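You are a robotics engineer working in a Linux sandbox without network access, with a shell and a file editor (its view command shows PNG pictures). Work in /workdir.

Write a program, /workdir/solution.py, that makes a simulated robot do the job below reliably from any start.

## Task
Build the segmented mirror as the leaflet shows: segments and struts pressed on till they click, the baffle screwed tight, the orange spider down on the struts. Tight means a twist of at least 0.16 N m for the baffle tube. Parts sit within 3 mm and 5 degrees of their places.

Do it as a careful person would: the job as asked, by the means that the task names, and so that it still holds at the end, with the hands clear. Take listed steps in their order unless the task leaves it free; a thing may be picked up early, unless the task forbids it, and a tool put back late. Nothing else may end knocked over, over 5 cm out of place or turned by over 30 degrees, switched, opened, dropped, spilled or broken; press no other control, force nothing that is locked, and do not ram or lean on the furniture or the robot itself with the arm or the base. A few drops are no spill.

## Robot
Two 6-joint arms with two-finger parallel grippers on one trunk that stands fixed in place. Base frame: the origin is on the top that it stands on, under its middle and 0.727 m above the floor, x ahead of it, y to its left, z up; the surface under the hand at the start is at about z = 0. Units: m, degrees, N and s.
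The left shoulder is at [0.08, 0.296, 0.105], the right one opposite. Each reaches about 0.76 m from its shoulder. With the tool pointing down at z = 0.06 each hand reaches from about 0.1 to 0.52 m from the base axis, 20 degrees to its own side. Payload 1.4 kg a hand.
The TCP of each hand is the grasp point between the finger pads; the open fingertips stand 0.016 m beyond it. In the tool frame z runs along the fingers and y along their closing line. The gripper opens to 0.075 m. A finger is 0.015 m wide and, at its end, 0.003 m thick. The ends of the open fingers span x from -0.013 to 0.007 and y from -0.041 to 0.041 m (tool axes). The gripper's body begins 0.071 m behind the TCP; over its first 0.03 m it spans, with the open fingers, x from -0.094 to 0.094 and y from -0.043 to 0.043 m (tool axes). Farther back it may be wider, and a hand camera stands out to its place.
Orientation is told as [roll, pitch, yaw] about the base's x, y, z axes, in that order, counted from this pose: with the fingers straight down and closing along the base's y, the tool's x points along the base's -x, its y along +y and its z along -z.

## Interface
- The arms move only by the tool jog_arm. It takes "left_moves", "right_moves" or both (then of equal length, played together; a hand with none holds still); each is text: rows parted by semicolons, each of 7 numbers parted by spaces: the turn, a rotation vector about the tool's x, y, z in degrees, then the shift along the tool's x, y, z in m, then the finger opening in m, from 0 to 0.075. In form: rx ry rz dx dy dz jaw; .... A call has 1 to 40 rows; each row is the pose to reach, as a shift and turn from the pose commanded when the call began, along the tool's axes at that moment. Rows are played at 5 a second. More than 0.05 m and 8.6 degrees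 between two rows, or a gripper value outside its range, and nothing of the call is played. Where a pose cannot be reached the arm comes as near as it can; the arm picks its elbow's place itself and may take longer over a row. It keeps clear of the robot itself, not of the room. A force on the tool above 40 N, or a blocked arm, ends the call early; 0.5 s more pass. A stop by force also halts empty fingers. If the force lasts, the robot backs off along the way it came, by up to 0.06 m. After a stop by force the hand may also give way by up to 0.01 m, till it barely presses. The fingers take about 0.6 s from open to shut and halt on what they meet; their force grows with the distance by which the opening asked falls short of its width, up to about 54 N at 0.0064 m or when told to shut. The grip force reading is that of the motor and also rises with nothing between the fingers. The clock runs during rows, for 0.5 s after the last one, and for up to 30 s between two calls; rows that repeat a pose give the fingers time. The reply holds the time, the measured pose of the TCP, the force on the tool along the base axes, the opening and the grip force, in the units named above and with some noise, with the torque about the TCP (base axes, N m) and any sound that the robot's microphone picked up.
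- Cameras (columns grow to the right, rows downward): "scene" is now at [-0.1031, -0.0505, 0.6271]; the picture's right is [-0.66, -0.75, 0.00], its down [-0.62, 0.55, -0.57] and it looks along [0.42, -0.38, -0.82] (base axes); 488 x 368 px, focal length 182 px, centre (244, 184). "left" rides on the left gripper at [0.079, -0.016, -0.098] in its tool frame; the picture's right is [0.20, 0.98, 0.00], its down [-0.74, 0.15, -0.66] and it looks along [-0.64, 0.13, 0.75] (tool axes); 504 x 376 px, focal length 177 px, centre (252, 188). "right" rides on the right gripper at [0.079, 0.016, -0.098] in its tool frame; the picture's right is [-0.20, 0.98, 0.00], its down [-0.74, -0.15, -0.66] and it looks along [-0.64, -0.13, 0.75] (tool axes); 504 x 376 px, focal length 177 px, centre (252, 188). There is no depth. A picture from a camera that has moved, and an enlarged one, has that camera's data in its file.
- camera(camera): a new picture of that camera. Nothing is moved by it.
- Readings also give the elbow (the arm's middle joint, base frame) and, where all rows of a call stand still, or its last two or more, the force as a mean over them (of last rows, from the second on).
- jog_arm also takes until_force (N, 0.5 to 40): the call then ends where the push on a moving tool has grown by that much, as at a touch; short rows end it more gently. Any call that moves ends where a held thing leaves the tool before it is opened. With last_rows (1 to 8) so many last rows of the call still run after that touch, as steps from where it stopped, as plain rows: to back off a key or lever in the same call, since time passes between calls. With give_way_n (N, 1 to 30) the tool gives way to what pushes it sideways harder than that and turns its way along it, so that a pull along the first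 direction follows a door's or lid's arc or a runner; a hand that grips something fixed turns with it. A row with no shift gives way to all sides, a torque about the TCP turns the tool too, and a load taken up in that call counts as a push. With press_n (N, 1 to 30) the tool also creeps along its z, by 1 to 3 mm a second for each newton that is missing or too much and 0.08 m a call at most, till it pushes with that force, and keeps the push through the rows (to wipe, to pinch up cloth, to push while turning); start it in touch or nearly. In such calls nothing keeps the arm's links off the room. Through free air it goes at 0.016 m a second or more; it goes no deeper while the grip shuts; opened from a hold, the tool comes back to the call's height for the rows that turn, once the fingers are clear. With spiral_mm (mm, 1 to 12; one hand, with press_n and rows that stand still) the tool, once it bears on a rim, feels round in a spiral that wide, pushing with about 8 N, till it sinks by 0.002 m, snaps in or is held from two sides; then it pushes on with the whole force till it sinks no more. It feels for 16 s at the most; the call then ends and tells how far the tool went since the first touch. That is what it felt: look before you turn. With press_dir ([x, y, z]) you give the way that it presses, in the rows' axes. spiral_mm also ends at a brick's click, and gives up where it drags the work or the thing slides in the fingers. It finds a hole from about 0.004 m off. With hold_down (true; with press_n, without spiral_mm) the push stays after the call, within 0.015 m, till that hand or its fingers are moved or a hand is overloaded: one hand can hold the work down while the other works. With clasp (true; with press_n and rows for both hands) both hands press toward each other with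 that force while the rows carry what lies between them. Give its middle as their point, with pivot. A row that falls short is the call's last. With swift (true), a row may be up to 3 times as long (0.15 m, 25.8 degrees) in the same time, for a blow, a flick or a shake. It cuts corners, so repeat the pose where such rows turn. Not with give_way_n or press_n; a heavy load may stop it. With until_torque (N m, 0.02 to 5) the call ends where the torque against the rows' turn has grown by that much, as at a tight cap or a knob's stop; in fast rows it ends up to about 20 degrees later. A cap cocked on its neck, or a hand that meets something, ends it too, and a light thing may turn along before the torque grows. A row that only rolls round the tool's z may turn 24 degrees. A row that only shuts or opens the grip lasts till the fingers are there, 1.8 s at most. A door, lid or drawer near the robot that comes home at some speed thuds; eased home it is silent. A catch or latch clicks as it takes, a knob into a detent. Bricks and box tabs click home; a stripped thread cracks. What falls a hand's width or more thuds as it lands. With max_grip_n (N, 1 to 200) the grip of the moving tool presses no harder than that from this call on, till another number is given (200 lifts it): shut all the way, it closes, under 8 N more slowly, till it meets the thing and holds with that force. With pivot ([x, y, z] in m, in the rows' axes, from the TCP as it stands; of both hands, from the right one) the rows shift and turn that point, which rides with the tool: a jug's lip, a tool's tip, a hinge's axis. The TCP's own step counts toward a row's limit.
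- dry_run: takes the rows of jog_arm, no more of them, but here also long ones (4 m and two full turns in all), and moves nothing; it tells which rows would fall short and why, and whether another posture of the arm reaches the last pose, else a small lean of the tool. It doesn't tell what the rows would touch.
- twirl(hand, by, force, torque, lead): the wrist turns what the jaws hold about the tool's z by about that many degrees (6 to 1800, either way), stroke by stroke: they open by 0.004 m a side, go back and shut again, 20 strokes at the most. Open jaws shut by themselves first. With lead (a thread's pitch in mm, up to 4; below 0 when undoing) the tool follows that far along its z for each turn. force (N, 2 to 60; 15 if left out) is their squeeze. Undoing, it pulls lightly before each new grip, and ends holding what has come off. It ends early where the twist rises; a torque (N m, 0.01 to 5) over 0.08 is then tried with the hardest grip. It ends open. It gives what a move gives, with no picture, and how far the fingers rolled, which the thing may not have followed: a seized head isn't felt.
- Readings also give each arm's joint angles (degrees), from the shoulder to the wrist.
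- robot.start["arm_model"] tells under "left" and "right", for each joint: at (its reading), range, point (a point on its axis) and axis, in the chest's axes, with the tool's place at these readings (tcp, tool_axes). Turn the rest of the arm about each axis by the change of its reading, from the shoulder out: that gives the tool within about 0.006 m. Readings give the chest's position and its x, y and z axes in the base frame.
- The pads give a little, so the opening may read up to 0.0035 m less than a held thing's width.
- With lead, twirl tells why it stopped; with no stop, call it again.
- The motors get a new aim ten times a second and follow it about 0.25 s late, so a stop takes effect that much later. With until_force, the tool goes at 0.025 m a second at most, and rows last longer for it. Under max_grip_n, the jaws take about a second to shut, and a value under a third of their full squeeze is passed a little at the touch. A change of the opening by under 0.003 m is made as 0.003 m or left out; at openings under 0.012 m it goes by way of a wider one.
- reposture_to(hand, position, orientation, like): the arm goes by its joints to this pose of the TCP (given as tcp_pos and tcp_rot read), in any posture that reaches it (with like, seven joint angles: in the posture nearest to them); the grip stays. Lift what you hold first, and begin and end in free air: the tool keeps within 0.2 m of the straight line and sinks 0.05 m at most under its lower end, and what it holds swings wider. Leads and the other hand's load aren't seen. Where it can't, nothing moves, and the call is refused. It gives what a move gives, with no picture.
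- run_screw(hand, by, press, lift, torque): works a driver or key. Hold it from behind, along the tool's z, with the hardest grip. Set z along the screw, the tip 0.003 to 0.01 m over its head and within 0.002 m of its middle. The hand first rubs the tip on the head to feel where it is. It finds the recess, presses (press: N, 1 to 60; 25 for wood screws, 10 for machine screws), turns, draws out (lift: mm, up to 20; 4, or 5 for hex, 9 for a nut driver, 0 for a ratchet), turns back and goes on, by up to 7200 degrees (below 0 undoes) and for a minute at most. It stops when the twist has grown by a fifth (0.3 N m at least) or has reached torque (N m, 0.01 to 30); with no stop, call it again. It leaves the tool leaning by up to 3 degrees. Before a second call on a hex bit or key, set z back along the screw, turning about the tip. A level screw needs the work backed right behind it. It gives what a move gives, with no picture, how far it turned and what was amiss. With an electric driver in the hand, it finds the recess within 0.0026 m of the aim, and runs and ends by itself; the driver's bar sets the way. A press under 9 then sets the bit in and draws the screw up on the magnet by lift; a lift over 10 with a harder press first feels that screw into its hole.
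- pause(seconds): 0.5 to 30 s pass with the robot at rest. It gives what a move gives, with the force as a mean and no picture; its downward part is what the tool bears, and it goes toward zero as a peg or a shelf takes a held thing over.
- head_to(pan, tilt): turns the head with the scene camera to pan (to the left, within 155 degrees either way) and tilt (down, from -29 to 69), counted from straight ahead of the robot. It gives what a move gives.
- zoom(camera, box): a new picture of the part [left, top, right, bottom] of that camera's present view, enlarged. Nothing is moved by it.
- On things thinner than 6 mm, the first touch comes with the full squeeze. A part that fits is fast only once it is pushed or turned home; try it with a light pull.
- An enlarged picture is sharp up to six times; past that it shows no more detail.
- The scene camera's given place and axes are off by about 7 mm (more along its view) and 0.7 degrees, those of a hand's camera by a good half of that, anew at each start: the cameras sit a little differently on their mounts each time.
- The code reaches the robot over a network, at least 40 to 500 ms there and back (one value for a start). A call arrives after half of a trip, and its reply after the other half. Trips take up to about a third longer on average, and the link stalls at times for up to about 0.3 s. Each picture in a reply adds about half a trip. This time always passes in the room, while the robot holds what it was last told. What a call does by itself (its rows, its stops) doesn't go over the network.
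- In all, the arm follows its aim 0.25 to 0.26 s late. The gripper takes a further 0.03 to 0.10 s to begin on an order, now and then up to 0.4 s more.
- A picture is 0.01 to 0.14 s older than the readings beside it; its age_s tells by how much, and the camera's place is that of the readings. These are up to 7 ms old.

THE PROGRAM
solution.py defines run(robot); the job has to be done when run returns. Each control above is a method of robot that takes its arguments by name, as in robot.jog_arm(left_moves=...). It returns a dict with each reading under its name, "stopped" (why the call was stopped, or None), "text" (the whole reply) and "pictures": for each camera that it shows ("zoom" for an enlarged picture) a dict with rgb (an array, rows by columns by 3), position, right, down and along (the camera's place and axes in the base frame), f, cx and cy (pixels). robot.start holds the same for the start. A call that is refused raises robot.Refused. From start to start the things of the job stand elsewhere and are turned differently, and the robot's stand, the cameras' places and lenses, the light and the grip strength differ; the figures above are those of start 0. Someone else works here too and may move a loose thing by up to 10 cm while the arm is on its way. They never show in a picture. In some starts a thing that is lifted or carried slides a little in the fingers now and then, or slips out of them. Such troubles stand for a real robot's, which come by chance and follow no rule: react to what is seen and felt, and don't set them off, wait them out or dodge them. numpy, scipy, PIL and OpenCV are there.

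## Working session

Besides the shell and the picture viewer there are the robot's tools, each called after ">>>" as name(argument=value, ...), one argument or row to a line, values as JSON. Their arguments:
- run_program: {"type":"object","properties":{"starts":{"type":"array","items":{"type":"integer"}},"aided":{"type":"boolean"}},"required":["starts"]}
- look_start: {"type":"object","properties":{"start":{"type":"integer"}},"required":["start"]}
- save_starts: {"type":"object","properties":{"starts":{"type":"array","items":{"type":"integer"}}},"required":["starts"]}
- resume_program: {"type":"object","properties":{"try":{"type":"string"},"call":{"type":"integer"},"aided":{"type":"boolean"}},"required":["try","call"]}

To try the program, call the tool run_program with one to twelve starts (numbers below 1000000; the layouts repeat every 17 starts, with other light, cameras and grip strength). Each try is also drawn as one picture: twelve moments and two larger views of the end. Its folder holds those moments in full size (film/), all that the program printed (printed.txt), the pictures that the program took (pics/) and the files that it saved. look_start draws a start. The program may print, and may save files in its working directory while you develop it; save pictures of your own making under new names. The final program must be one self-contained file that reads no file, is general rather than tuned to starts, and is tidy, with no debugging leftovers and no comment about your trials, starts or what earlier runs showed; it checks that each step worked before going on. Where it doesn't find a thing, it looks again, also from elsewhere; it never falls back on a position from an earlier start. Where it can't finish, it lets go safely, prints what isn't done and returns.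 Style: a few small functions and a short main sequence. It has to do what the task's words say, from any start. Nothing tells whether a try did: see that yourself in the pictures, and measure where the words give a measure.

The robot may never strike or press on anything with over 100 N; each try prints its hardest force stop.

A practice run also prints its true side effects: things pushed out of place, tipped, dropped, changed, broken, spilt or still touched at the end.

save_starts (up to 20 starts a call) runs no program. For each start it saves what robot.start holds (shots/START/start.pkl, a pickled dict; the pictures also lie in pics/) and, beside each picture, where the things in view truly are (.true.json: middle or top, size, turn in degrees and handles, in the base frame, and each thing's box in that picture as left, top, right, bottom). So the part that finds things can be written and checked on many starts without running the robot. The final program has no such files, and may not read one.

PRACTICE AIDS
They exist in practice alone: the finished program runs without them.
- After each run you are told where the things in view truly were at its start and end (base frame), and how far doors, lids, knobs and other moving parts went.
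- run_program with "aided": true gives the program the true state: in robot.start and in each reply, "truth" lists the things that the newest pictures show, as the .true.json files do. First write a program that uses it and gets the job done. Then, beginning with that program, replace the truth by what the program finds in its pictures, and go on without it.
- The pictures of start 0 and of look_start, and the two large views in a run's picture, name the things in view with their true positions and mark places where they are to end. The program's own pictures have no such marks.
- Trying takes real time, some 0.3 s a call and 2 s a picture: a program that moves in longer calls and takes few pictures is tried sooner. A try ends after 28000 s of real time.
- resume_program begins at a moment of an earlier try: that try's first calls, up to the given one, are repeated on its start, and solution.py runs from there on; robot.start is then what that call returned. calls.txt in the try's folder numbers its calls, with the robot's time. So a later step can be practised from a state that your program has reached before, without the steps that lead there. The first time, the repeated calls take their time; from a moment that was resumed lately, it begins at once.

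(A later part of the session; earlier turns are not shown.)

>>> run_program(
  starts=[2,9],
  aided=true,
)

```text
start 2: the program ran to its end; ended at 1342 s after 843 calls; force stops 0; side effects: none; picture: runs/022_start2/film.png
truly, at the start (base frame, m): secondary mirror spider middle [0.492, -0.609, 0.014], turned -174.0 degrees; mirror segment middle [0.169, 0.064, 0.008], turned -65.0 degrees; mirror segment middle [0.32, -0.135, 0.008], turned 53.0 degrees; mirror segment middle [0.319, -0.392, 0.008], turned 100.0 degrees; mirror segment middle [0.264, -0.047, 0.008], turned -121.0 degrees; mirror segment middle [0.163, -0.184, 0.008], turned 53.0 degrees; mirror segment middle [0.071, -0.12, 0.008], turned 94.0 degrees; baffle tube middle [0.382, -0.45, 0.028], turned 160.0 degrees; carbon strut middle [0.513, -0.4, 0.069], turned -45.0 degrees; carbon strut middle [0.548, -0.435, 0.069], turned -45.0 degrees; carbon strut middle [0.583, -0.47, 0.069], turned -45.0 degrees
truly, at the end (base frame, m): secondary mirror spider middle [0.492, -0.609, 0.014], turned -174.0 degrees; mirror segment middle [0.38, -0.393, 0.008], turned 150.0 degrees; mirror segment middle [0.32, -0.135, 0.008], turned 53.0 degrees; mirror segment middle [0.317, -0.392, 0.008], turned 102.0 degrees; mirror segment middle [0.46, -0.241, 0.04], turned -165.0 degrees; mirror segment middle [0.163, -0.184, 0.008], turned 53.0 degrees; mirror segment middle [0.071, -0.12, 0.008], turned 94.0 degrees; baffle tube middle [0.41, -0.254, 0.056], turned 146.0 degrees; carbon strut middle [0.323, -0.231, 0.094], turned 134.0 degrees; carbon strut middle [0.474, -0.191, 0.094], turned 51.0 degrees; carbon strut middle [0.583, -0.47, 0.069], turned -45.0 degrees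; leaflet middle [0.62, -0.119, 0.133], turned -45.0 degrees; coil shield middle [-0.113, 0.156, 0.01], turned -45.0 degrees
solution.py:1350: UserWarning: Gimbal lock detected. Setting third angle to zero since it is not possible to uniquely determine all angles.
  put_down(bench)

start 9: the program ran to its end; ended at 1195 s after 798 calls; force stops 0; side effects: sm strut2 is still touched; picture: runs/022_start9/film.png
truly, at the start (base frame, m): secondary mirror spider middle [0.213, -0.093, 0.014], turned -162.0 degrees; mirror segment middle [0.323, 0.426, 0.008], turned 120.0 degrees; mirror segment middle [0.151, 0.229, 0.008], turned -150.0 degrees; mirror segment middle [0.437, 0.366, 0.008], turned 22.0 degrees; mirror segment middle [0.271, 0.293, 0.008], turned 23.0 degrees; mirror segment middle [0.498, 0.628, 0.008], turned 65.0 degrees; baffle tube middle [0.058, 0.142, 0.028], turned -129.0 degrees; carbon strut middle [0.237, 0.124, 0.069], turned -135.0 degrees; carbon strut middle [0.202, 0.088, 0.069], turned -135.0 degrees; carbon strut middle [0.166, 0.053, 0.069], turned -135.0 degrees; leaflet middle [0.569, 0.097, 0.133], turned -127.0 degrees
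truly, at the end (base frame, m):
```

```bash
cd /workdir; for s in 2 9; do echo "=========== $s"; sed -n '/checkpoint 0/,$p' runs/022_start$s/log.txt | grep -v "lower\|plate \|held \|press \|stroke\|fallen\|torque grew" | cut -c1-210; done
```

```text
=========== 2
== checkpoint 0 call 34 clock 37.7
  choose mirror segment [162.4  65.6   0.4] [ 0.04 -0.34 -4.71] tilt 10 score 1.3
    locate [-0.2  1.9  5.3] [-0.04  0.34 -0.07] 0.81 109 0.98
    locate [-1.   0.3  0.6] [0.   0.   0.43] 0.95 128 0.93
#### drop mirror segment [ 382.8 -362.1   68.8] [ -0.21   0.03 -99.69]
      LOST at [ 383.2 -362.1   68.5] [ -0.31   0.02 -99.79] 0.0704
== checkpoint seek1 call 56 clock 107.9
#### truth [([0.38, -0.393, 0.008], 150.0, 180), ([0.32, -0.135, 0.008], 53.0, 0), ([0.317, -0.392, 0.008], 102.0, 0), ([0.264, -0.047, 0.008], -121.0, 0), ([0.163, -0.184, 0.008], 53.0, 0), ([0.071, -0.12, 0.0
#### found [ 381.6 -398.2    3.4] [  0.     0.   150.59] mirror segment
== checkpoint 1 call 56 clock 107.9
  choose mirror segment [257.2 -45.8   0.1] [ 0.06 -0.11 -1.38] tilt 10 score 1.26
    locate [-0.2  2.   2. ] [-0.06  0.11 -0.49] 0.93 126 0.98
    locate [ 0.1 -0.5  0.2] [0.   0.   0.13] 0.96 128 0.99
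#### drop mirror segment [ 364.7 -258.9   76.5] [  0.    -0.02 -20.25]
      LOST at [ 364.2 -259.7   75.4] [ -0.05   0.06 -20.45] 0.0704
== checkpoint seek2 call 79 clock 150.9
#### truth [([0.38, -0.393, 0.008], 150.0, 180), ([0.32, -0.135, 0.008], 53.0, 0), ([0.317, -0.392, 0.008], 102.0, 0), ([0.366, -0.258, 0.045], -147.0, 20), ([0.163, -0.184, 0.008], 53.0, 0), ([0.071, -0.12, 0.
#### found [ 367.1 -261.4   39.9] [-17.35   0.98 -26.23] mirror segment
  choose mirror segment [ 360.1 -259.6   36.6] [-17.35   0.98 -25.89] tilt 10 score 10.8
    locate [-2.2 -1.5  2.1] [-2.12  0.76  0.31] 0.9 120 0.99
    locate [ 0.7 -0.6 -0.3] [ 0.14 -0.13 -0.28] 0.9 120 0.99
   . 190.9 tool [ 452.1 -241.1   50.9] [ 0.42 -9.99 45.19] F [-0.2 -2.3 17.5] w 0.0493 56.8 ['heard: snap']
    seated mirror segment [-0.1 -0.3  0.8] [0.56 0.57 0.22] 0.95 106
== checkpoint 2 call 118 clock 195.2
  choose strut [ 542.2 -432.9    5.9] [  0.17  -0.2  135.17] tilt 20 score 1.59
    locate [-2.7  2.4  3.4] [-0.17  0.2  -0.28] 0.74 246 0.6
    locate [ 0.8 -0.9 -0.3] [-0.    0.    0.11] 0.73 229 0.61
#### drop strut [232.7 -78.7  32.6] [   2.91  -11.67 -143.77]
      LOST at [233.6 -79.   32.2] [   2.88  -11.57 -143.86] 0.0704
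== checkpoint seek3 call 150 clock 241.4
#### truth [([0.513, -0.4, 0.069], -45.0, 0), ([0.285, -0.019, 0.006], -34.0, 90), ([0.583, -0.47, 0.069], -45.0, 0)]
#### found [285.8 -19.7   3.1] [176.9   88.63  52.67] strut
  choose strut [314.3  36.9   9. ] [176.9   88.63  53.  ] tilt -90 score 6.95
    locate [-1.8  1.   0.7] [0.28 1.25 0.  ] 0.93 115 0.88
    locate [ 0.  -0.3 -0.1] [-0.01 -0.26  0.  ] 0.94 109 0.78
  put_down [154.4  -8.2   5.8] [30. 90.  0.]
== checkpoint seek4 call 180 clock 308.6
  choose strut [264.1 -71.1   9.6] [114.89  88.61 -96.15] tilt 65 score 7.0
    locate [-3.  -0.1  0.4] [-0.63  0.91 -0.01] 0.95 120 0.81
    locate [ 0.1  0.6 -0.3] [ 0.16 -0.66 -0.  ] 0.97 121 0.78
  put_down [187.2  15.2   0. ] [  0.   0. 113.]
  choose strut [186.1  14.9 -13.1] [  0.     0.   113.26] tilt 20 score 1.6
    locate [ 1.7 -0.8 17. ] [ 0.    0.   -0.84] 0.95 106 0.84
    locate [-0.1  0.3  0.9] [ 0.   0.  -0.8] 0.97 106 0.83
   . 421.4 tool [ 464.  -191.8  113.6] [  0.3  -19.72  14.59] F [-0.8  0.6 15.8] w 0.0109 57.0 ['heard: snap']
    seated strut [-1.1  1.3 -1.4] [1.78 1.55 0.02] 0.78 71
== checkpoint 3 call 264 clock 426.9
  choose baffle tube [ 377.  -449.3   -0. ] [-0.2  -0.03  2.89] tilt 0 score 1.58
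    locate [-1.6 -1.5  0.6] [0.2  0.03 0.88] 0.99 109 0.95
    locate [0.4 0.7 0.1] [0.   0.   0.81] 0.99 111 0.94
   . 444.9 tool [ 394.2 -479.5   82.3] [  0.35   7.46 -28.16] F [-6.1  4.1 -2.3] w 0.0326 56.9 ['right hand out of reach, approached as far as the arm can: row 5 (row 5: joint 4 at its end (1 is at the shoulder
#### drop baffle tube [ 388.4 -477.    33.5] [3.47 6.6  1.94]
      LOST at [ 388.3 -476.5   33.3] [3.43 6.74 2.05] 0.0698
   . 449.7 tool [ 392.9 -479.3   82.1] [  0.34   7.76 -28.16] F [ 1.5 -0.8 -1.6] w 0.0486 0.1 ['right hand out of reach, approached as far as the arm can: row 2 (row 2: joint 4 at its end (1 is at the shoulder)
== checkpoint seek5 call 289 clock 460.0
#### truth [([0.359, -0.455, 0.017], -120.0, 90)]
#### found [ 358.5 -460.2   12.3] [ -0.07  89.73 -30.26] baffle tube
  choose baffle tube [ 329.4 -442.4   16.6] [ -0.07  89.73 -29.93] tilt 90 score 7.1
    locate [-2.9  0.1 -0.4] [0.49 3.51 0.02] 0.97 136 0.93
    locate [-1.2 -0.4 -1. ] [0.37 1.02 0.  ] 0.97 135 0.92
  put_down [197.8 -77.9  17.4] [90. 75. 52.]
== checkpoint seek6 call 320 clock 509.2
  choose baffle tube [202.3 -67.2  20.2] [178.72  86.97 141.36] tilt 65 score 7.02
    locate [ 0.6 -1.3 -0.8] [ 1.57 -1.29  0.01] 0.93 113 0.92
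    locate [-0.4 -0.  -0.6] [-0.35  0.33 -0.01] 0.97 113 0.94
  put_down [244.5 -63.6   0. ] [ 0.  0. 97.]
  choose baffle tube [247.2 -63.    1.6] [ 0.    0.   96.11] tilt 0 score 1.58
    locate [  5.3 -20.7   0. ] [0. 0. 0.] 0.0 0 0.04
== checkpoint seek7 call 355 clock 566.0
the baffle tube was not where it had been; trying again
  choose baffle tube [190.8 -37.7   1.4] [0. 0. 0.] tilt 0 score 1.57
    locate [-1.3  0.3 -0.2] [0.   0.   2.28] 0.95 104 0.98
    locate [ 0.6 -0.6  0.8] [0.   0.   2.12] 0.96 108 0.98
the baffle does not get tight; trying again
    baffle tube 0.46 [ 315.9 -338.9   -0. ] [ 0.21 -0.15  0.24] 0.21 21 0.24
    baffle tube 0.35 [ 359.  -138.5   -0. ] [-0.   -0.    0.16] 0.03 2 0.06
    baffle tube 0.55 [ 344.6 -357.1   -0. ] [-0.12 -0.19  2.04] 0.21 17 0.37
    baffle tube 0.26 [ 509.3 -222.7   -0. ] [-0.  0.  0.] 0.01 1 0.02
    baffle tube 0.22 [ 681.3 -649.4    0. ] [ 0.01 -0.03  0.1 ] 0.09 11 0.08
    baffle tube 0.32 [ 479.3 -132.6   -0. ] [-0.02 -0.01 -3.24] 0.15 15 0.15
    baffle tube 0.29 [416.6 -38.4  -0. ] [-0.07 -0.14 -1.93] 0.27 26 0.2
    baffle tube 0.24 [ 249.3 -121.6   -0. ] [0.   0.01 1.75] 0.08 8 0.17
    baffle tube 0.33 [ 323.9 -349.2   -0. ] [ 0.1  -0.05 -3.26] 0.15 17 0.13
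    baffle tube 0.28 [-18.8  93.3  -0. ] [-0.02 -0.14 -1.34] 0.43 26 0.36
    baffle tube 0.48 [ 734.7 -684.    -0. ] [ 0.17 -0.14  3.67] 0.32 29 0.28
    baffle tube 0.31 [ 472.6 -606.    -0. ] [ 0.04  0.   -0.19] 0.15 16 0.15
    baffle tube 0.57 [220.2 -93.8  -0. ] [ 0.77 -0.12  0.38] 0.54 26 0.46
    baffle tube 0.48 [ 735.6 -684.4    0. ] [ 0.26 -0.21 -1.91] 0.3 27 0.28
    baffle tube 0.39 [ 359.6 -124.7   -0. ] [-0.02  0.01  1.98] 0.06 5 0.02
    baffle tube 0.28 [ 267.9 -144.2    0.1] [-0.21 -0.08  1.73] 0.16 24 0.08
    baffle tube 0.48 [ 735.5 -684.3    0. ] [ 0.22 -0.19 -1.21] 0.31 28 0.29
    baffle tube 0.47 [ 428.9 -577.2    0. ] [-0.06  0.   -1.23] 0.2 12 0.31
    baffle tube 0.35 [ 358.6 -136.9   -0. ] [-0.01 -0.01 -1.35] 0.04 3 0.07
    baffle tube 0.33 [ 318.1 -304.4    0. ] [ 0.   -0.02  2.8 ] 0.07 5 0.26
    baffle tube 0.57 [ 734.6 -715.9    0. ] [ 0.78 -0.55 -1.31] 0.29 31 0.29
    baffle tube 0.39 [ 360.  -362.6   -0. ] [ 0.02  0.01 -3.24] 0.1 12 0.11
no baffle tube can be gripped; trying again
    baffle tube 0.36 [ 362.5 -138.7    0. ] [ 0.    0.03 -0.19] 0.06 5 0.06
    baffle tube 0.33 [ 313.1 -305.     0. ] [ 0.1  -0.07 -0.36] 0.12 11 0.2
    baffle tube 0.83 [ 736.5 -493.5    0. ] [-0.01 -0.   -1.11] 0.5 4 0.11
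    baffle tube 0.32 [ 479.5 -132.8    0. ] [ 0.07 -0.02 -1.55] 0.2 19 0.16
    baffle tube 0.28 [416.6 -38.3  -0. ] [-0.1  -0.16 -0.5 ] 0.22 22 0.19
    baffle tube 0.24 [ 248.9 -120.9    0. ] [-0.01  0.02 -3.16] 0.13 13 0.17
    baffle tube 0.34 [ 324.6 -349.9   -0.1] [ 0.46 -0.22 -1.01] 0.16 18 0.08
    baffle tube 0.46 [ 315.9 -339.    -0. ] [ 0.21 -0.13 -1.51] 0.25 25 0.23
    baffle tube 0.29 [ 473.3 -604.9    0. ] [-0.03  0.05 -0.73] 0.16 17 0.18
    baffle tube 0.55 [224.6 -90.5  -0. ] [ 0.8  -0.14  1.46] 0.45 23 0.44
    baffle tube 0.34 [ 361.4 -154.5    0. ] [-0.03  0.01 -1.21] 0.12 5 0.08
    baffle tube 0.33 [ 725.3 -732.5   -0. ] [ 0.06 -0.08 -1.55] 0.12 11 0.15
    baffle tube 0.73 [ -7.3 100.5  -0. ] [-0.04  0.16  0.53] 0.27 15 0.38
    baffle tube 0.28 [ 266.9 -143.7    0.1] [ 0.14  0.07 -2.2 ] 0.18 28 0.12
    baffle tube 0.78 [ 315.8 -338.9   -0. ] [ 0.21 -0.13 -1.42] 0.35 18 0.34
    baffle tube 0.48 [ 734.2 -683.5   -0. ] [ 0.18 -0.15  0.84] 0.31 28 0.28
    baffle tube 0.21 [ 636.2 -689.9   -0. ] [-0.21  0.16  1.95] 0.18 17 0.15
    baffle tube 0.35 [ 355.3 -133.5   -0. ] [-0.1   0.02 -0.2 ] 0.05 4 0.08
    baffle tube 0.32 [ 302.7 -296.1    0. ] [-0.02  0.01  1.55] 0.06 6 0.15
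    baffle tube 0.53 [ 733.1 -714.8   -0. ] [ 0.54 -0.32 -7.83] 0.28 30 0.31
    baffle tube 0.42 [ 691.  -657.9   -0. ] [ 0.01  0.04 -1.76] 0.17 19 0.25
no baffle tube can be gripped; trying again
    baffle tube 0.36 [ 359.9 -137.    -0. ] [-0.02  0.01 -0.54] 0.05 4 0.07
    baffle tube 0.32 [ 297.9 -293.4   -0. ] [-0.03 -0.05 -3.34] 0.07 7 0.12
    baffle tube 0.84 [ 780.7 -522.9    0. ] [-0.    0.   -0.62] 0.23 3 0.12
    baffle tube 0.49 [ 720.5 -687.4   -0.2] [0.14 0.29 2.26] 0.34 36 0.33
    baffle tube 0.32 [ 479.5 -132.7   -0. ] [-0.13  0.01 -3.29] 0.16 16 0.15
    baffle tube 0.24 [ 249.4 -121.1    0. ] [-0.01  0.01 -4.25] 0.09 9 0.17
    baffle tube 0.31 [ 350.3 -361.     0. ] [-0.03  0.04 -0.88] 0.13 11 0.2
    baffle tube 0.46 [ 315.9 -338.8   -0. ] [ 0.17 -0.11 -1.47] 0.2 20 0.23
    baffle tube 0.54 [225.  -92.3  -0. ] [ 0.77 -0.16  2.64] 0.45 23 0.46
    baffle tube 0.48 [ 735.8 -684.5    0. ] [ 0.29 -0.26  0.31] 0.35 31 0.28
    baffle tube 0.34 [ 360.8 -154.5    0. ] [-0.02  0.02 -0.5 ] 0.13 6 0.09
    baffle tube 0.29 [ 266.7 -143.2    0. ] [ 0.52  0.22 -2.11] 0.21 31 0.11
    baffle tube 0.21 [ -65.5 -166.6    0. ] [-0.02  0.    0.03] 0.17 13 0.16
    baffle tube 0.78 [ 315.9 -339.    -0. ] [ 0.16 -0.1   0.72] 0.38 20 0.35
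    baffle tube 0.49 [ 734.6 -683.8   -0. ] [ 0.14 -0.12 -0.65] 0.31 28 0.27
    baffle tube 0.39 [ 702.8 -732.7    0. ] [-0.37  0.24 -0.37] 0.37 26 0.33
    baffle tube 0.22 [ 635.2 -689.6   -0. ] [-0.2   0.16  0.2 ] 0.18 17 0.17
    baffle tube 0.35 [ 359.6 -137.1   -0. ] [-0.01 -0.01 -1.36] 0.05 4 0.06
    baffle tube 0.32 [ 299.5 -293.3    0. ] [ 0.07 -0.04 -1.28] 0.06 6 0.15
    baffle tube 0.55 [ 732.9 -714.4   -0. ] [ 0.71 -0.57  4.96] 0.31 33 0.31
    baffle tube 0.4 [ 359.6 -365.5   -0.1] [-0.    0.01 -1.82] 0.08 10 0.24
no baffle tube can be gripped; trying again
    baffle tube 0.36 [ 365.3 -138.9    0. ] [0.01 0.03 0.06] 0.03 3 0.07
    baffle tube 0.33 [ 302.6 -294.6    0. ] [ 0.18 -0.12 -3.14] 0.06 6 0.18
    baffle tube 0.42 [ 719.2 -687.5   -0.2] [ 0.26  0.17 -3.56] 0.3 31 0.36
    baffle tube 0.33 [ 479.5 -135.1    0. ] [-0.04  0.01 -2.49] 0.13 13 0.16
    baffle tube 0.28 [416.8 -38.5  -0. ] [-0.01 -0.06 -0.15] 0.27 26 0.15
    baffle tube 0.35 [ 323.5 -348.8   -0.1] [ 0.35 -0.27 10.26] 0.1 12 0.13
    baffle tube 0.46 [ 315.9 -339.     0. ] [ 0.25 -0.16 -3.53] 0.21 21 0.22
    baffle tube 0.27 [ 422.8 -584.    -0.1] [ 0.22 -0.2   0.96] 0.16 21 0.15
    baffle tube 0.55 [220.6 -93.4  -0. ] [ 0.78 -0.11 -0.29] 0.49 23 0.46
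    baffle tube 0.48 [ 735.2 -684.3    0. ] [ 0.18 -0.14 -3.76] 0.35 31 0.28
    baffle tube 0.34 [ 361.2 -148.     0. ] [0. 0. 0.] 0.0 0 0.1
    baffle tube 0.28 [ 267.8 -144.3   -0. ] [-0.01 -0.   -3.44] 0.15 22 0.08
    baffle tube 0.21 [ -50.4 -151.7    0. ] [-0.01 -0.   -0.12] 0.09 11 0.1
    baffle tube 0.78 [ 315.9 -338.8   -0. ] [ 0.21 -0.14  0.44] 0.35 18 0.34
    baffle tube 0.49 [ 734.7 -684.    -0. ] [ 0.24 -0.17  2.49] 0.32 29 0.27
    baffle tube 0.44 [ 658.  -734.5   -0. ] [-0.    0.06  0.07] 0.18 27 0.12
    baffle tube 0.23 [ 636.1 -690.1    0. ] [-0.1   0.08 -0.62] 0.18 17 0.18
    baffle tube 0.36 [ 356.4 -137.8   -0. ] [-0.01 -0.01 -0.07] 0.06 5 0.06
    baffle tube 0.32 [ 299.7 -293.9    0. ] [ 0.03 -0.02 -0.17] 0.07 7 0.15
    baffle tube 0.48 [ 739.1 -713.3    0.1] [ 0.01 -0.02 -3.34] 0.28 29 0.31
    baffle tube 0.44 [ 721.2 -686.6   -0.1] [0.21 0.09 1.74] 0.28 30 0.21
no baffle tube can be gripped; trying again
    baffle tube 0.35 [ 351.5 -133.3   -0. ] [-0.01 -0.02 -0.21] 0.04 3 0.09
    baffle tube 0.32 [ 297.6 -292.8   -0. ] [ 0.07 -0.08 -1.23] 0.09 9 0.13
    baffle tube 0.46 [ 718.  -688.3   -0.2] [ 0.35  0.14 -1.47] 0.24 25 0.36
    baffle tube 0.32 [ 479.2 -133.7    0. ] [-0.09 -0.01  0.83] 0.13 13 0.16
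    baffle tube 0.33 [ 353.3 -362.5    0. ] [-0.01  0.01 -2.28] 0.14 11 0.17
    baffle tube 0.3 [-18.7  92.9  -0. ] [-0.09  0.2   1.98] 0.43 26 0.37
    baffle tube 0.46 [ 316. -339.    0.] [ 0.24 -0.15 -0.28] 0.23 23 0.24
    baffle tube 0.29 [ 887.1 -320.7    0. ] [-0.06  0.02 -0.47] 0.04 5 0.08
    baffle tube 0.55 [221.7 -90.9  -0. ] [ 0.65 -0.07  1.19] 0.5 25 0.45
    baffle tube 0.48 [ 735. -684.   -0.] [ 0.22 -0.2  -2.84] 0.35 31 0.28
    baffle tube 0.33 [ 347.3 -140.7   -0. ] [-0.02 -0.01  1.11] 0.08 3 0.09
    baffle tube 0.7 [ -6.8 100.9  -0. ] [-0.04 -0.05 -0.35] 0.3 17 0.37
    baffle tube 0.26 [ 267.4 -142.7   -0.2] [ 0.85  0.28 -0.57] 0.21 31 0.11
    baffle tube 0.78 [ 315.7 -338.9   -0. ] [ 0.15 -0.1   0.82] 0.33 17 0.34
    baffle tube 0.5 [ 427.6 -575.4    0. ] [-0.01  0.01  1.35] 0.33 20 0.34
    baffle tube 0.47 [ 669.8 -720.8   -0.1] [-0.03  0.13 -1.11] 0.34 36 0.28
    baffle tube 0.26 [ 669.7 -720.7   -0. ] [-0.03  0.14 -0.61] 0.36 35 0.28
    baffle tube 0.35 [ 364.6 -137.3   -0. ] [-0.01  0.    0.02] 0.02 2 0.07
    baffle tube 0.32 [ 313.5 -305.8    0. ] [-0.06  0.05  0.24] 0.14 11 0.27
    baffle tube 0.46 [ 721.5 -686.5   -0.2] [0.1  0.18 1.66] 0.32 34 0.23
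    baffle tube 0.39 [ 359.8 -363.8   -0. ] [-0.03  0.04 -4.06] 0.11 13 0.2
no baffle tube can be gripped; trying again
FAILED the baffle tube could not be put on
== checkpoint 4 call 714 clock 1133.0
  choose strut [ 507.2 -399.9    9. ] [  0.   0. 135.] tilt 20 score 1.6
    locate [ 0.2  1.  -1.6] [ 0.   0.  -0.1] 0.92 270 0.79
    locate [ 0.3 -0.4  0.6] [0.   0.   0.02] 0.91 237 0.79
#### drop strut [ 408.4 -483.    37.6] [ -5.21   9.21 121.61]
      LOST at [ 408.5 -482.6   38.8] [ -5.24   9.43 121.65] 0.0701
== checkpoint seek8 call 741 clock 1171.0
#### truth [([0.345, -0.451, 0.006], -116.0, 90), ([0.474, -0.191, 0.094], 51.0, 0), ([0.583, -0.47, 0.069], -45.0, 0)]
#### found [ 344.1 -455.2    1.3] [177.86  89.3  -28.14] strut
  choose strut [ 397.  -479.1    6.5] [177.86  89.3  -27.8 ] tilt -90 score 6.95
    locate [-1.8  0.2  0.2] [-0.15  0.92 -0.  ] 0.94 116 0.83
    locate [0.9 0.2 0.2] [-0.01 -0.18 -0.  ] 0.96 111 0.82
  put_down [112.8   2.1   5.8] [22. 90.  0.]
== checkpoint seek9 call 771 clock 1240.6
  choose strut [113.9   3.3  10. ] [-179.56   88.95  157.99] tilt 55 score 7.19
    locate [-3.1 -2.   0.1] [ 0.05 -0.19  0.  ] 0.93 111 0.86
    locate [ 0.9  0.1 -1.5] [-0.13 -0.41  0.  ] 0.95 115 0.84
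  put_down [187.2  15.2   0. ] [ 0.  0. 38.]
  choose strut [188.   18.2   3.7] [ 0.    0.   37.92] tilt 20 score 1.6
    locate [3.  0.6 0.7] [ 0.    0.   -1.83] 0.94 101 0.79
    locate [ 0.1 -0.1  0.5] [0.   0.   0.21] 0.94 106 0.81
   . 1333.8 tool [ 314.4 -232.   114.7] [  0.16 -18.79  14.5 ] F [-4.3  0.2 13.1] w 0.0106 57.5 ['heard: snap']
    seated strut [-2.4 -0.8  0. ] [-0.81  1.98  0.07] 0.78 63
< truncated lines 212-308 >
...1.6   0.1] [-0.02  0.02  0.95] 0.23 20 0.2
    baffle tube 0.36 [715.8 311.6  -0. ] [-0.03 -0.04 -0.79] 0.24 21 0.29
    baffle tube 0.31 [ 261.8 -249.7   -0. ] [ 0.25 -0.34  2.54] 0.11 12 0.17
    baffle tube 0.3 [387.2 -49.6  -0. ] [-0.04 -0.01 -2.98] 0.08 8 0.08
    baffle tube 0.66 [ -9.9 -98.8   0. ] [0.1  0.12 1.15] 0.4 27 0.34
    baffle tube 0.85 [259.1 351.3   0. ] [-0.12 -0.11 -2.48] 0.32 19 0.49
    baffle tube 0.83 [258.8 351.3   0. ] [-0.19 -0.26 -3.92] 0.32 19 0.52
    baffle tube 0.57 [299.6 412.   -0. ] [-0.02 -0.04 -1.74] 0.09 5 0.26
    baffle tube 0.22 [730.4 734.6   0.2] [-0.07 -0.04 11.2 ] 0.2 35 0.18
    baffle tube 0.21 [421.1 611.5  -0. ] [-0.05 -0.01  0.23] 0.11 15 0.12
    baffle tube 0.76 [  6.  127.3   0. ] [0.1  0.1  4.15] 0.3 16 0.36
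    baffle tube 0.7 [130.6 100.1  -0. ] [-0.11 -0.05  0.63] 0.29 14 0.31
    baffle tube 0.4 [613.3 485.7   0. ] [-0.06  0.01 -1.23] 0.17 16 0.21
    baffle tube 0.56 [   3.5 -101.2   -0. ] [ 0.01  0.56 -1.14] 0.32 22 0.37
    baffle tube 0.49 [-92.8 -70.8   0.1] [ 0.05 -0.1   1.68] 0.26 23 0.28
    baffle tube 0.36 [   4.9 -101.    -0. ] [0.11 0.73 3.92] 0.29 21 0.4
    baffle tube 0.36 [399.5 102.1  -0. ] [ 0.17  0.05 -1.49] 0.2 20 0.22
    baffle tube 0.32 [483.1 214.4  -0. ] [ 0.03 -0.01 -2.37] 0.15 8 0.05
    baffle tube 0.39 [556.3 458.8   0. ] [0.26 0.07 1.26] 0.18 25 0.18
    baffle tube 0.36 [729.9 707.    0.1] [0.05 0.04 3.6 ] 0.36 43 0.22
    baffle tube 0.33 [439.6 565.8   0. ] [ 0.2   0.16 -3.54] 0.22 35 0.23
no baffle tube can be gripped; trying again
    baffle tube 0.37 [399.2 102.1  -0. ] [ 0.17  0.05 -3.49] 0.18 18 0.22
    baffle tube 0.32 [483.8 215.8   0. ] [ 0.    0.01 -0.09] 0.11 6 0.05
    baffle tube 0.4 [562.5 465.    0.2] [ 0.25  0.09 -2.06] 0.21 28 0.24
    baffle tube 0.34 [444.2 570.4  -0. ] [ 0.15  0.13 -0.25] 0.18 28 0.23
    baffle tube 0.32 [751.9 722.6   0.1] [ 0.09  0.06 -4.32] 0.26 29 0.19
    baffle tube 0.34 [411.1 104.9  -0. ] [-0.06 -0.04 -1.78] 0.19 18 0.17
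    baffle tube 0.33 [483.8 215.7  -0. ] [ 0.02 -0.01 -1.36] 0.09 5 0.06
    baffle tube 0.4 [609.2 492.3   0. ] [-0.06 -0.01  0.08] 0.28 11 0.19
    baffle tube 0.39 [443.6 578.2   0. ] [-0.1  -0.04  2.86] 0.21 29 0.27
    baffle tube 0.38 [751.9 729.8  -0.1] [-0.2  -0.07  8.05] 0.24 21 0.2
    baffle tube 0.37 [399.3 102.1  -0. ] [ 0.21  0.05 -0.2 ] 0.19 19 0.22
    baffle tube 0.3 [375.3  97.6  -0. ] [ 0.1   0.02 -0.1 ] 0.05 5 0.1
    baffle tube 0.29 [ 261.7 -249.6   -0. ] [ 0.26 -0.29  2.57] 0.13 15 0.17
    baffle tube 0.53 [ -9.4 -98.2  -0. ] [0.07 0.06 2.27] 0.36 25 0.34
    baffle tube 0.25 [457.9  77.    0. ] [ 0.85 -0.3  -0.69] 0.28 35 0.18
    baffle tube 0.86 [263.1 350.4   0. ] [-0.16 -0.1  -1.  ] 0.28 17 0.48
    baffle tube 0.8 [262.7 350.1  -0. ] [-0.07 -0.22 -2.25] 0.33 20 0.49
    baffle tube 0.58 [325.7 443.9  -0. ] [-0.05 -0.08 -0.42] 0.1 6 0.21
    baffle tube 0.21 [716.6 723.8   0.1] [-0.22 -0.01  1.17] 0.24 42 0.17
    baffle tube 0.82 [  2.4 127.1   0. ] [0.07 0.09 2.55] 0.32 17 0.37
    baffle tube 0.73 [126.7  99.5  -0. ] [-0.   -0.01 -0.92] 0.33 16 0.31
    baffle tube 0.4 [613.3 485.8   0. ] [-0.04  0.01 -0.87] 0.17 16 0.21
    baffle tube 0.54 [   4.7 -102.8   -0. ] [ 0.01  1.75 -2.97] 0.54 38 0.43
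    baffle tube 0.43 [   4.7 -102.1   -0. ] [-0.09  1.64 -5.13] 0.52 38 0.4
    baffle tube 0.29 [421.  -76.3  -0. ] [ 0.32 -0.22 -1.2 ] 0.24 43 0.22
    baffle tube 0.37 [399.8 102.3   0. ] [ 0.22  0.06 -0.27] 0.19 19 0.22
    baffle tube 0.33 [483.6 215.1   0. ] [ 0.01 -0.01 -2.36] 0.13 7 0.06
    baffle tube 0.37 [555.4 460.7   0. ] [0.13 0.05 2.08] 0.18 25 0.19
    baffle tube 0.35 [438.5 566.9  -0. ] [ 0.15  0.12 -4.42] 0.2 32 0.22
    baffle tube 0.33 [742.  719.6   0.2] [-0.01 -0.09  7.98] 0.26 30 0.24
no baffle tube can be gripped; trying again
    baffle tube 0.36 [399.6 102.2  -0. ] [ 0.2   0.05 -0.56] 0.2 20 0.22
    baffle tube 0.39 [562.2 465.    0.1] [ 0.15  0.05 -5.1 ] 0.18 24 0.23
    baffle tube 0.36 [444.1 570.3   0. ] [ 0.14  0.09 -0.89] 0.22 35 0.24
    baffle tube 0.35 [738.1 713.6   0.2] [ -0.05   0.   -10.58] 0.22 25 0.17
    baffle tube 0.4 [613.5 485.8   0. ] [-0.01  0.02 -2.47] 0.16 15 0.21
    baffle tube 0.39 [407.9 351.7  -0. ] [ 0.06  0.09 -1.96] 0.15 10 0.13
    baffle tube 0.34 [411.2 104.9   0. ] [-0.04 -0.04 -2.24] 0.19 18 0.18
    baffle tube 0.38 [443.1 578.6   0. ] [-0.02  0.01  0.81] 0.19 25 0.26
    baffle tube 0.38 [750.5 732.6  -0.1] [-0.3  -0.13  9.87] 0.22 19 0.2
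    baffle tube 0.38 [619.8 499.5   0.1] [ 0.02  0.04 -0.21] 0.41 7 0.16
    baffle tube 0.36 [399.4 102.2  -0. ] [0.25 0.06 1.28] 0.19 19 0.22
    baffle tube 0.29 [385.5 -49.   -0. ] [ 0.03 -0.01 -1.77] 0.08 8 0.08
    baffle tube 0.29 [ 261.7 -249.7   -0. ] [ 0.31 -0.33  4.33] 0.14 16 0.17
    baffle tube 0.69 [-10.4 -98.    0. ] [0.1  0.19 0.66] 0.36 24 0.34
    baffle tube 0.24 [453.1  76.3   0. ] [ 0.37 -0.11 -0.09] 0.2 25 0.24
    baffle tube 0.85 [263.2 350.4   0. ] [ 0.02 -0.04 -2.34] 0.3 18 0.48
    baffle tube 0.85 [263.3 350.5   0. ] [-0.13 -0.08 -1.68] 0.28 17 0.48
    baffle tube 0.57 [326.8 446.   -0. ] [-0.05 -0.07  0.39] 0.13 8 0.19
    baffle tube 0.27 [731.1 733.4   0.1] [ 0.12  0.01 -0.87] 0.21 37 0.22
    baffle tube 0.78 [  4.1 126.5   0. ] [ 0.02  0.02 -4.19] 0.3 16 0.36
    baffle tube 0.73 [128.5  96.2  -0. ] [-0.06 -0.03 -1.73] 0.21 11 0.34
    baffle tube 0.39 [613.5 485.9   0. ] [-0.03 -0.01 -0.39] 0.18 17 0.21
    baffle tube 0.51 [-93.3 -70.2   0.1] [ 0.21  0.29 -2.  ] 0.26 22 0.29
    baffle tube 0.4 [   4.2 -100.2   -0. ] [ 0.03  0.63 -0.06] 0.45 32 0.37
    baffle tube 0.36 [399.6 102.2  -0. ] [ 0.2   0.05 -0.63] 0.2 20 0.22
    baffle tube 0.33 [483.8 215.8  -0. ] [-0.02 -0.   -2.59] 0.12 6 0.06
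    baffle tube 0.36 [555.9 460.3   0.1] [ 0.18  0.09 -4.86] 0.17 24 0.19
    baffle tube 0.33 [741.5 719.2   0.3] [ 0.07 -0.02  3.26] 0.24 28 0.25
    baffle tube 0.33 [438.6 566.9   0. ] [ 0.22  0.14 -3.2 ] 0.22 33 0.23
no baffle tube can be gripped; trying again
    baffle tube 0.37 [399.5 102.2  -0. ] [ 0.18  0.05 -0.74] 0.2 20 0.22
    baffle tube 0.33 [483.9 215.7  -0. ] [-0.   -0.01 -0.37] 0.13 7 0.06
    baffle tube 0.39 [563.7 464.7  -0. ] [ 0.29  0.11 -0.98] 0.17 23 0.16
    baffle tube 0.36 [443.1 571.2   0.1] [ 0.21  0.11 -1.  ] 0.19 30 0.23
    baffle tube 0.36 [735.4 715.1   0.1] [0.14 0.08 1.88] 0.26 30 0.21
    baffle tube 0.34 [411.1 104.9   0. ] [-0.15 -0.07 -3.41] 0.19 18 0.17
    baffle tube 0.33 [484.1 215.9   0. ] [-0.   -0.    0.39] 0.13 7 0.06
    baffle tube 0.46 [750.  731.6  -0. ] [-0.12 -0.07 -3.18] 0.21 18 0.23
    baffle tube 0.37 [440.  582.4   0. ] [-0.26 -0.16 -1.35] 0.1 14 0.23
    baffle tube 0.37 [715.5 311.1   0.1] [-0.02 -0.08 -0.3 ] 0.23 20 0.3
    baffle tube 0.38 [399.5 102.1   0. ] [ 0.18  0.04 -1.36] 0.2 20 0.22
    baffle tube 0.36 [ 275.5 -263.    -0. ] [ 0.31 -0.34  2.56] 0.14 15 0.15
    baffle tube 0.3 [375.1  97.2  -0. ] [0.07 0.   1.36] 0.08 8 0.09
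    baffle tube 0.54 [ -9.4 -98.2   0. ] [0.06 0.12 0.73] 0.34 23 0.34
    baffle tube 0.87 [263.9 353.2  -0. ] [-0.02 -0.08 -1.32] 0.23 13 0.52
    baffle tube 0.57 [339.5 459.6  -0. ] [-0.03 -0.07 -1.32] 0.07 5 0.21
    baffle tube 0.44 [387.5 530.4   0. ] [-0.05 -0.05  1.4 ] 0.06 6 0.15
    baffle tube 0.21 [715.6 724.2   0.1] [ 0.07  0.16 -1.26] 0.21 37 0.15
    baffle tube 0.79 [  4.8 125.8  -0. ] [ 0.   -0.01  0.06] 0.27 14 0.35
    baffle tube 0.71 [129.1  98.6   0. ] [ 0.04  0.02 -2.72] 0.34 16 0.29
    baffle tube 0.56 [   4.1 -100.9   -0. ] [-0.04  1.81 -2.72] 0.56 38 0.4
    baffle tube 0.54 [-92.7 -70.8   0.1] [-0.01 -0.32 -3.14] 0.28 24 0.26
    baffle tube 0.41 [   4.  -101.2   -0. ] [ 0.03  1.25 -0.55] 0.39 28 0.38
    baffle tube 0.36 [399.4 102.2  -0. ] [0.23 0.04 0.66] 0.2 20 0.22
    baffle tube 0.38 [555.9 460.4  -0. ] [0.39 0.12 1.31] 0.16 23 0.19
    baffle tube 0.37 [742.2 719.    0.1] [-0.05 -0.04  7.81] 0.25 29 0.23
    baffle tube 0.35 [438.4 566.9  -0. ] [ 0.14  0.08 -3.86] 0.24 37 0.24
no baffle tube can be gripped; trying again
    baffle tube 0.36 [399.4 102.1  -0. ] [0.18 0.04 0.14] 0.2 20 0.22
    baffle tube 0.33 [483.6 215.5  -0. ] [ 0.02 -0.01 -2.73] 0.1 5 0.05
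    baffle tube 0.39 [563.3 465.7   0.1] [ 0.24  0.07 -4.61] 0.2 27 0.24
    baffle tube 0.36 [444.8 570.8   0. ] [ 0.13  0.04 -0.11] 0.2 31 0.23
    baffle tube 0.36 [737.8 714.1   0.1] [ 0.15  0.12 -7.17] 0.25 29 0.2
    baffle tube 0.39 [408.  351.8  -0. ] [ 0.11  0.11 -1.87] 0.14 9 0.13
    baffle tube 0.33 [411.2 104.9  -0. ] [-0.18 -0.09 -2.88] 0.19 18 0.18
    baffle tube 0.37 [442.9 579.   -0. ] [ 0.09  0.08 -0.12] 0.19 26 0.25
    baffle tube 0.36 [621.7 497.6   0.1] [ 0.02  0.04 -0.1 ] 0.5 9 0.17
    baffle tube 0.36 [716.7 312.1   0. ] [-0.01 -0.08 -1.22] 0.26 23 0.3
    baffle tube 0.37 [399.2 102.1  -0. ] [0.22 0.05 0.58] 0.18 18 0.22
    baffle tube 0.29 [387.3 -49.6  -0. ] [ 0.04 -0.02 -2.18] 0.08 8 0.08
    baffle tube 0.29 [340.5  96.8  -0. ] [-0.07 -0.03  2.46] 0.1 8 0.09
    baffle tube 0.58 [ -3.1 -97.7   0. ] [ 0.01  0.05 -0.61] 0.31 25 0.28
    baffle tube 0.24 [448.1  80.6  -0. ] [ 0.61 -0.16 -8.28] 0.2 26 0.17
    baffle tube 0.86 [263.5 354.4   0. ] [-0.07 -0.05 -2.  ] 0.24 13 0.49
    baffle tube 0.51 [326.6 442.8  -0. ] [-0.04 -0.06 -0.63] 0.08 5 0.26
    baffle tube 0.43 [390.2 532.4   0. ] [-0.05 -0.05 -0.97] 0.06 6 0.17
    baffle tube 0.21 [718.  726.9   0.1] [ 0.01  0.1  -0.23] 0.23 41 0.15
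    baffle tube 0.74 [  3.9 127.3   0. ] [-0.01 -0.01  3.01] 0.3 16 0.37
    baffle tube 0.71 [128.8 100.4   0. ] [0.11 0.03 1.83] 0.31 15 0.31
    baffle tube 0.4 [613.4 485.6   0. ] [-0.08 -0.02 -3.41] 0.16 15 0.21
    baffle tube 0.5 [-93.4 -70.4   0.1] [ 0.07 -0.2  -2.41] 0.28 24 0.31
    baffle tube 0.49 [ 20.3 -45.7  -0. ] [-0.01  0.05 -2.16] 0.42 20 0.24
    baffle tube 0.4 [   3.6 -101.2   -0. ] [-0.07  1.61 -3.46] 0.54 39 0.38
    baffle tube 0.36 [399.8 102.1  -0. ] [ 0.14  0.03 -1.26] 0.18 18 0.22
    baffle tube 0.32 [483.2 214.9   0. ] [ 0.03  0.01 -2.29] 0.1 5 0.04
    baffle tube 0.38 [556.6 460.1   0. ] [0.23 0.06 0.82] 0.16 22 0.17
    baffle tube 0.36 [743.3 719.1   0.2] [ 0.   -0.09 -8.44] 0.26 30 0.22
    baffle tube 0.32 [438.9 566.8   0. ] [ 0.15  0.08 -5.35] 0.22 34 0.23
no baffle tube can be gripped; trying again
    baffle tube 0.36 [399.3 102.1  -0. ] [ 0.26  0.07 -2.05] 0.19 19 0.22
    baffle tube 0.4 [562.1 465.2   0.1] [0.23 0.06 0.75] 0.18 25 0.22
    baffle tube 0.39 [750.6 724.1   0. ] [ 0.01 -0.05  0.89] 0.28 32 0.21
    baffle tube 0.36 [444.  570.4   0.1] [ 0.19  0.11 -2.64] 0.21 32 0.24
    baffle tube 0.39 [407.7 351.6  -0. ] [-0.04 -0.03  1.88] 0.18 12 0.13
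    baffle tube 0.34 [411.2 104.9  -0. ] [-0.15 -0.07 -2.55] 0.19 18 0.18
    baffle tube 0.42 [748.8 732.7   0.1] [-0.13 -0.07  4.61] 0.24 21 0.26
    baffle tube 0.41 [442.7 578.8   0.1] [0.08 0.05 0.43] 0.18 24 0.25
    baffle tube 0.37 [715.8 312.2   0. ] [-0.02 -0.05  2.53] 0.25 22 0.3
    baffle tube 0.37 [399.4 102.1  -0. ] [ 0.18  0.04 -0.15] 0.2 20 0.22
    baffle tube 0.3 [ 261.6 -249.5    0. ] [ 0.3  -0.28  3.48] 0.13 15 0.17
    baffle tube 0.29 [386.1 -49.2  -0. ] [-0.07 -0.01 -1.02] 0.07 7 0.08
    baffle tube 0.65 [ -9.9 -99.1   0. ] [ 0.06  0.07 -1.  ] 0.31 21 0.33
    baffle tube 0.85 [263.8 350.7   0. ] [-0.15 -0.21 -5.12] 0.34 20 0.5
    baffle tube 0.85 [263.9 350.8  -0. ] [ 0.02 -0.06 -1.68] 0.31 18 0.48
    baffle tube 0.58 [320.5 433.4  -0. ] [-0.04 -0.06 -2.37] 0.09 5 0.24
    baffle tube 0.21 [732.7 735.8  -0.1] [ 0.15  0.25 -5.9 ] 0.19 33 0.19
    baffle tube 0.77 [  3.9 126.1   0. ] [-0.   -0.    1.13] 0.29 15 0.36
    baffle tube 0.74 [128.4  99.   -0. ] [ 0.01 -0.   -0.12] 0.27 13 0.3
    baffle tube 0.4 [613.4 485.9  -0. ] [-0.03 -0.01 -0.79] 0.18 17 0.21
    baffle tube 0.53 [ 21. -46.  -0.] [0.02 0.03 1.17] 0.41 20 0.21
    baffle tube 0.48 [-93.  -70.5   0.1] [ 0.11  0.01 -1.71] 0.28 24 0.31
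    baffle tube 0.44 [   4.5 -101.2   -0. ] [ 0.02  0.49 -2.95] 0.32 23 0.38
    baffle tube 0.36 [399.6 102.2  -0. ] [ 0.18  0.05 -0.87] 0.2 20 0.22
    baffle tube 0.33 [483.9 215.7  -0. ] [-0.   -0.01 -0.84] 0.11 6 0.06
    baffle tube 0.38 [556.4 460.1  -0. ] [ 0.19  0.09 -0.1 ] 0.16 23 0.19
    baffle tube 0.34 [727.7 708.9   0.2] [ 0.12  0.14 -1.94] 0.3 36 0.2
    baffle tube 0.31 [438.6 566.6   0. ] [ 0.17  0.11 -4.25] 0.21 33 0.22
no baffle tube can be gripped; trying again
FAILED the baffle tube could not be put on
== checkpoint 4 call 757 clock 1118.2
  choose strut [169.4  50.6   8. ] [ 0.    0.   45.21] tilt 20 score 1.6
    locate [-0.6  0.1  1.2] [ 0.    0.   -0.21] 0.88 238 0.47
    locate [ 0.5 -0.  -0.2] [0.   0.   0.16] 0.87 241 0.47
#### drop strut [116.4  69.3  36.7] [-10.68   3.31  29.05]
      LOST at [118.   68.6  35.4] [-10.48   3.26  29.36] 0.0694
== checkpoint seek5 call 780 clock 1153.4
#### truth [([0.093, 0.139, 0.032], -157.0, 65)]
#### found [ 88.8 150.3  46.6] [  2.11  65.54 109.55] strut
no strut can be gripped; trying again
no strut can be gripped; trying again
   . 1179.6 tool [138.9  92.1 186.6] [   0.3    -9.77 -135.42] F [-0.4  3.  -2.4] w 0.0275 0.1 ['left hand out of reach, approached as far as the arm can: row 2 (row 2: joint 4 at its end (1 is at the shoulder)
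no strut can be gripped; trying again
   . 1181.9 tool [139.1  91.5 187.3] [   0.4    -9.77 -135.42] F [-0.7  2.7 -3.3] w 0.0275 0.2 ['left hand out of reach, approached as far as the arm can: row 2 (row 2: joint 4 at its end (1 is at the shoulder)
no strut can be gripped; trying again
   . 1183.9 tool [140.   91.7 188.3] [   0.7   -10.06 -135.23] F [ 0.4 -2.5  1. ] w 0.0275 0.0 ['left hand out of reach, approached as far as the arm can: row 1 (row 1: joint 4 at its end (1 is at the shoulder)
no strut can be gripped; trying again
   . 1186.2 tool [140.1  91.7 188.8] [   0.8   -10.06 -135.23] F [-1.   2.1 -2.3] w 0.0275 0.0 ['left hand out of reach, approached as far as the arm can: row 2 (row 2: joint 4 at its end (1 is at the shoulder)
no strut can be gripped; trying again
   . 1188.4 tool [139.4  92.5 189.8] [   1.3   -10.06 -135.53] F [ 1.5 -1.   1.3] w 0.0275 0.1 ['left hand out of reach, approached as far as the arm can: row 2 (row 2: joint 4 at its end (1 is at the shoulder)
no strut can be gripped; trying again
   . 1190.6 tool [139.9  92.4 190.3] [   1.4   -10.16 -135.43] F [ 0.2  0.9 -2. ] w 0.0275 0.1 ['left hand out of reach, approached as far as the arm can: row 2 (row 2: joint 4 at its end (1 is at the shoulder)
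no strut can be gripped; trying again
   . 1192.9 tool [140.3  92.1 192.5] [   1.6   -10.25 -135.44] F [-2.5  1.7 -2.5] w 0.0275 0.0 ['left hand out of reach, approached as far as the arm can: row 2 (row 2: joint 4 at its end (1 is at the shoulder)
no strut can be gripped; trying again
   . 1195.2 tool [140.6  92.  193.3] [   1.99  -10.25 -135.44] F [ 1.3 -1.1  1.7] w 0.0275 0.1 ['left hand out of reach, approached as far as the arm can: row 2 (row 2: joint 4 at its end (1 is at the shoulder)
FAILED the strut could not be put on
```

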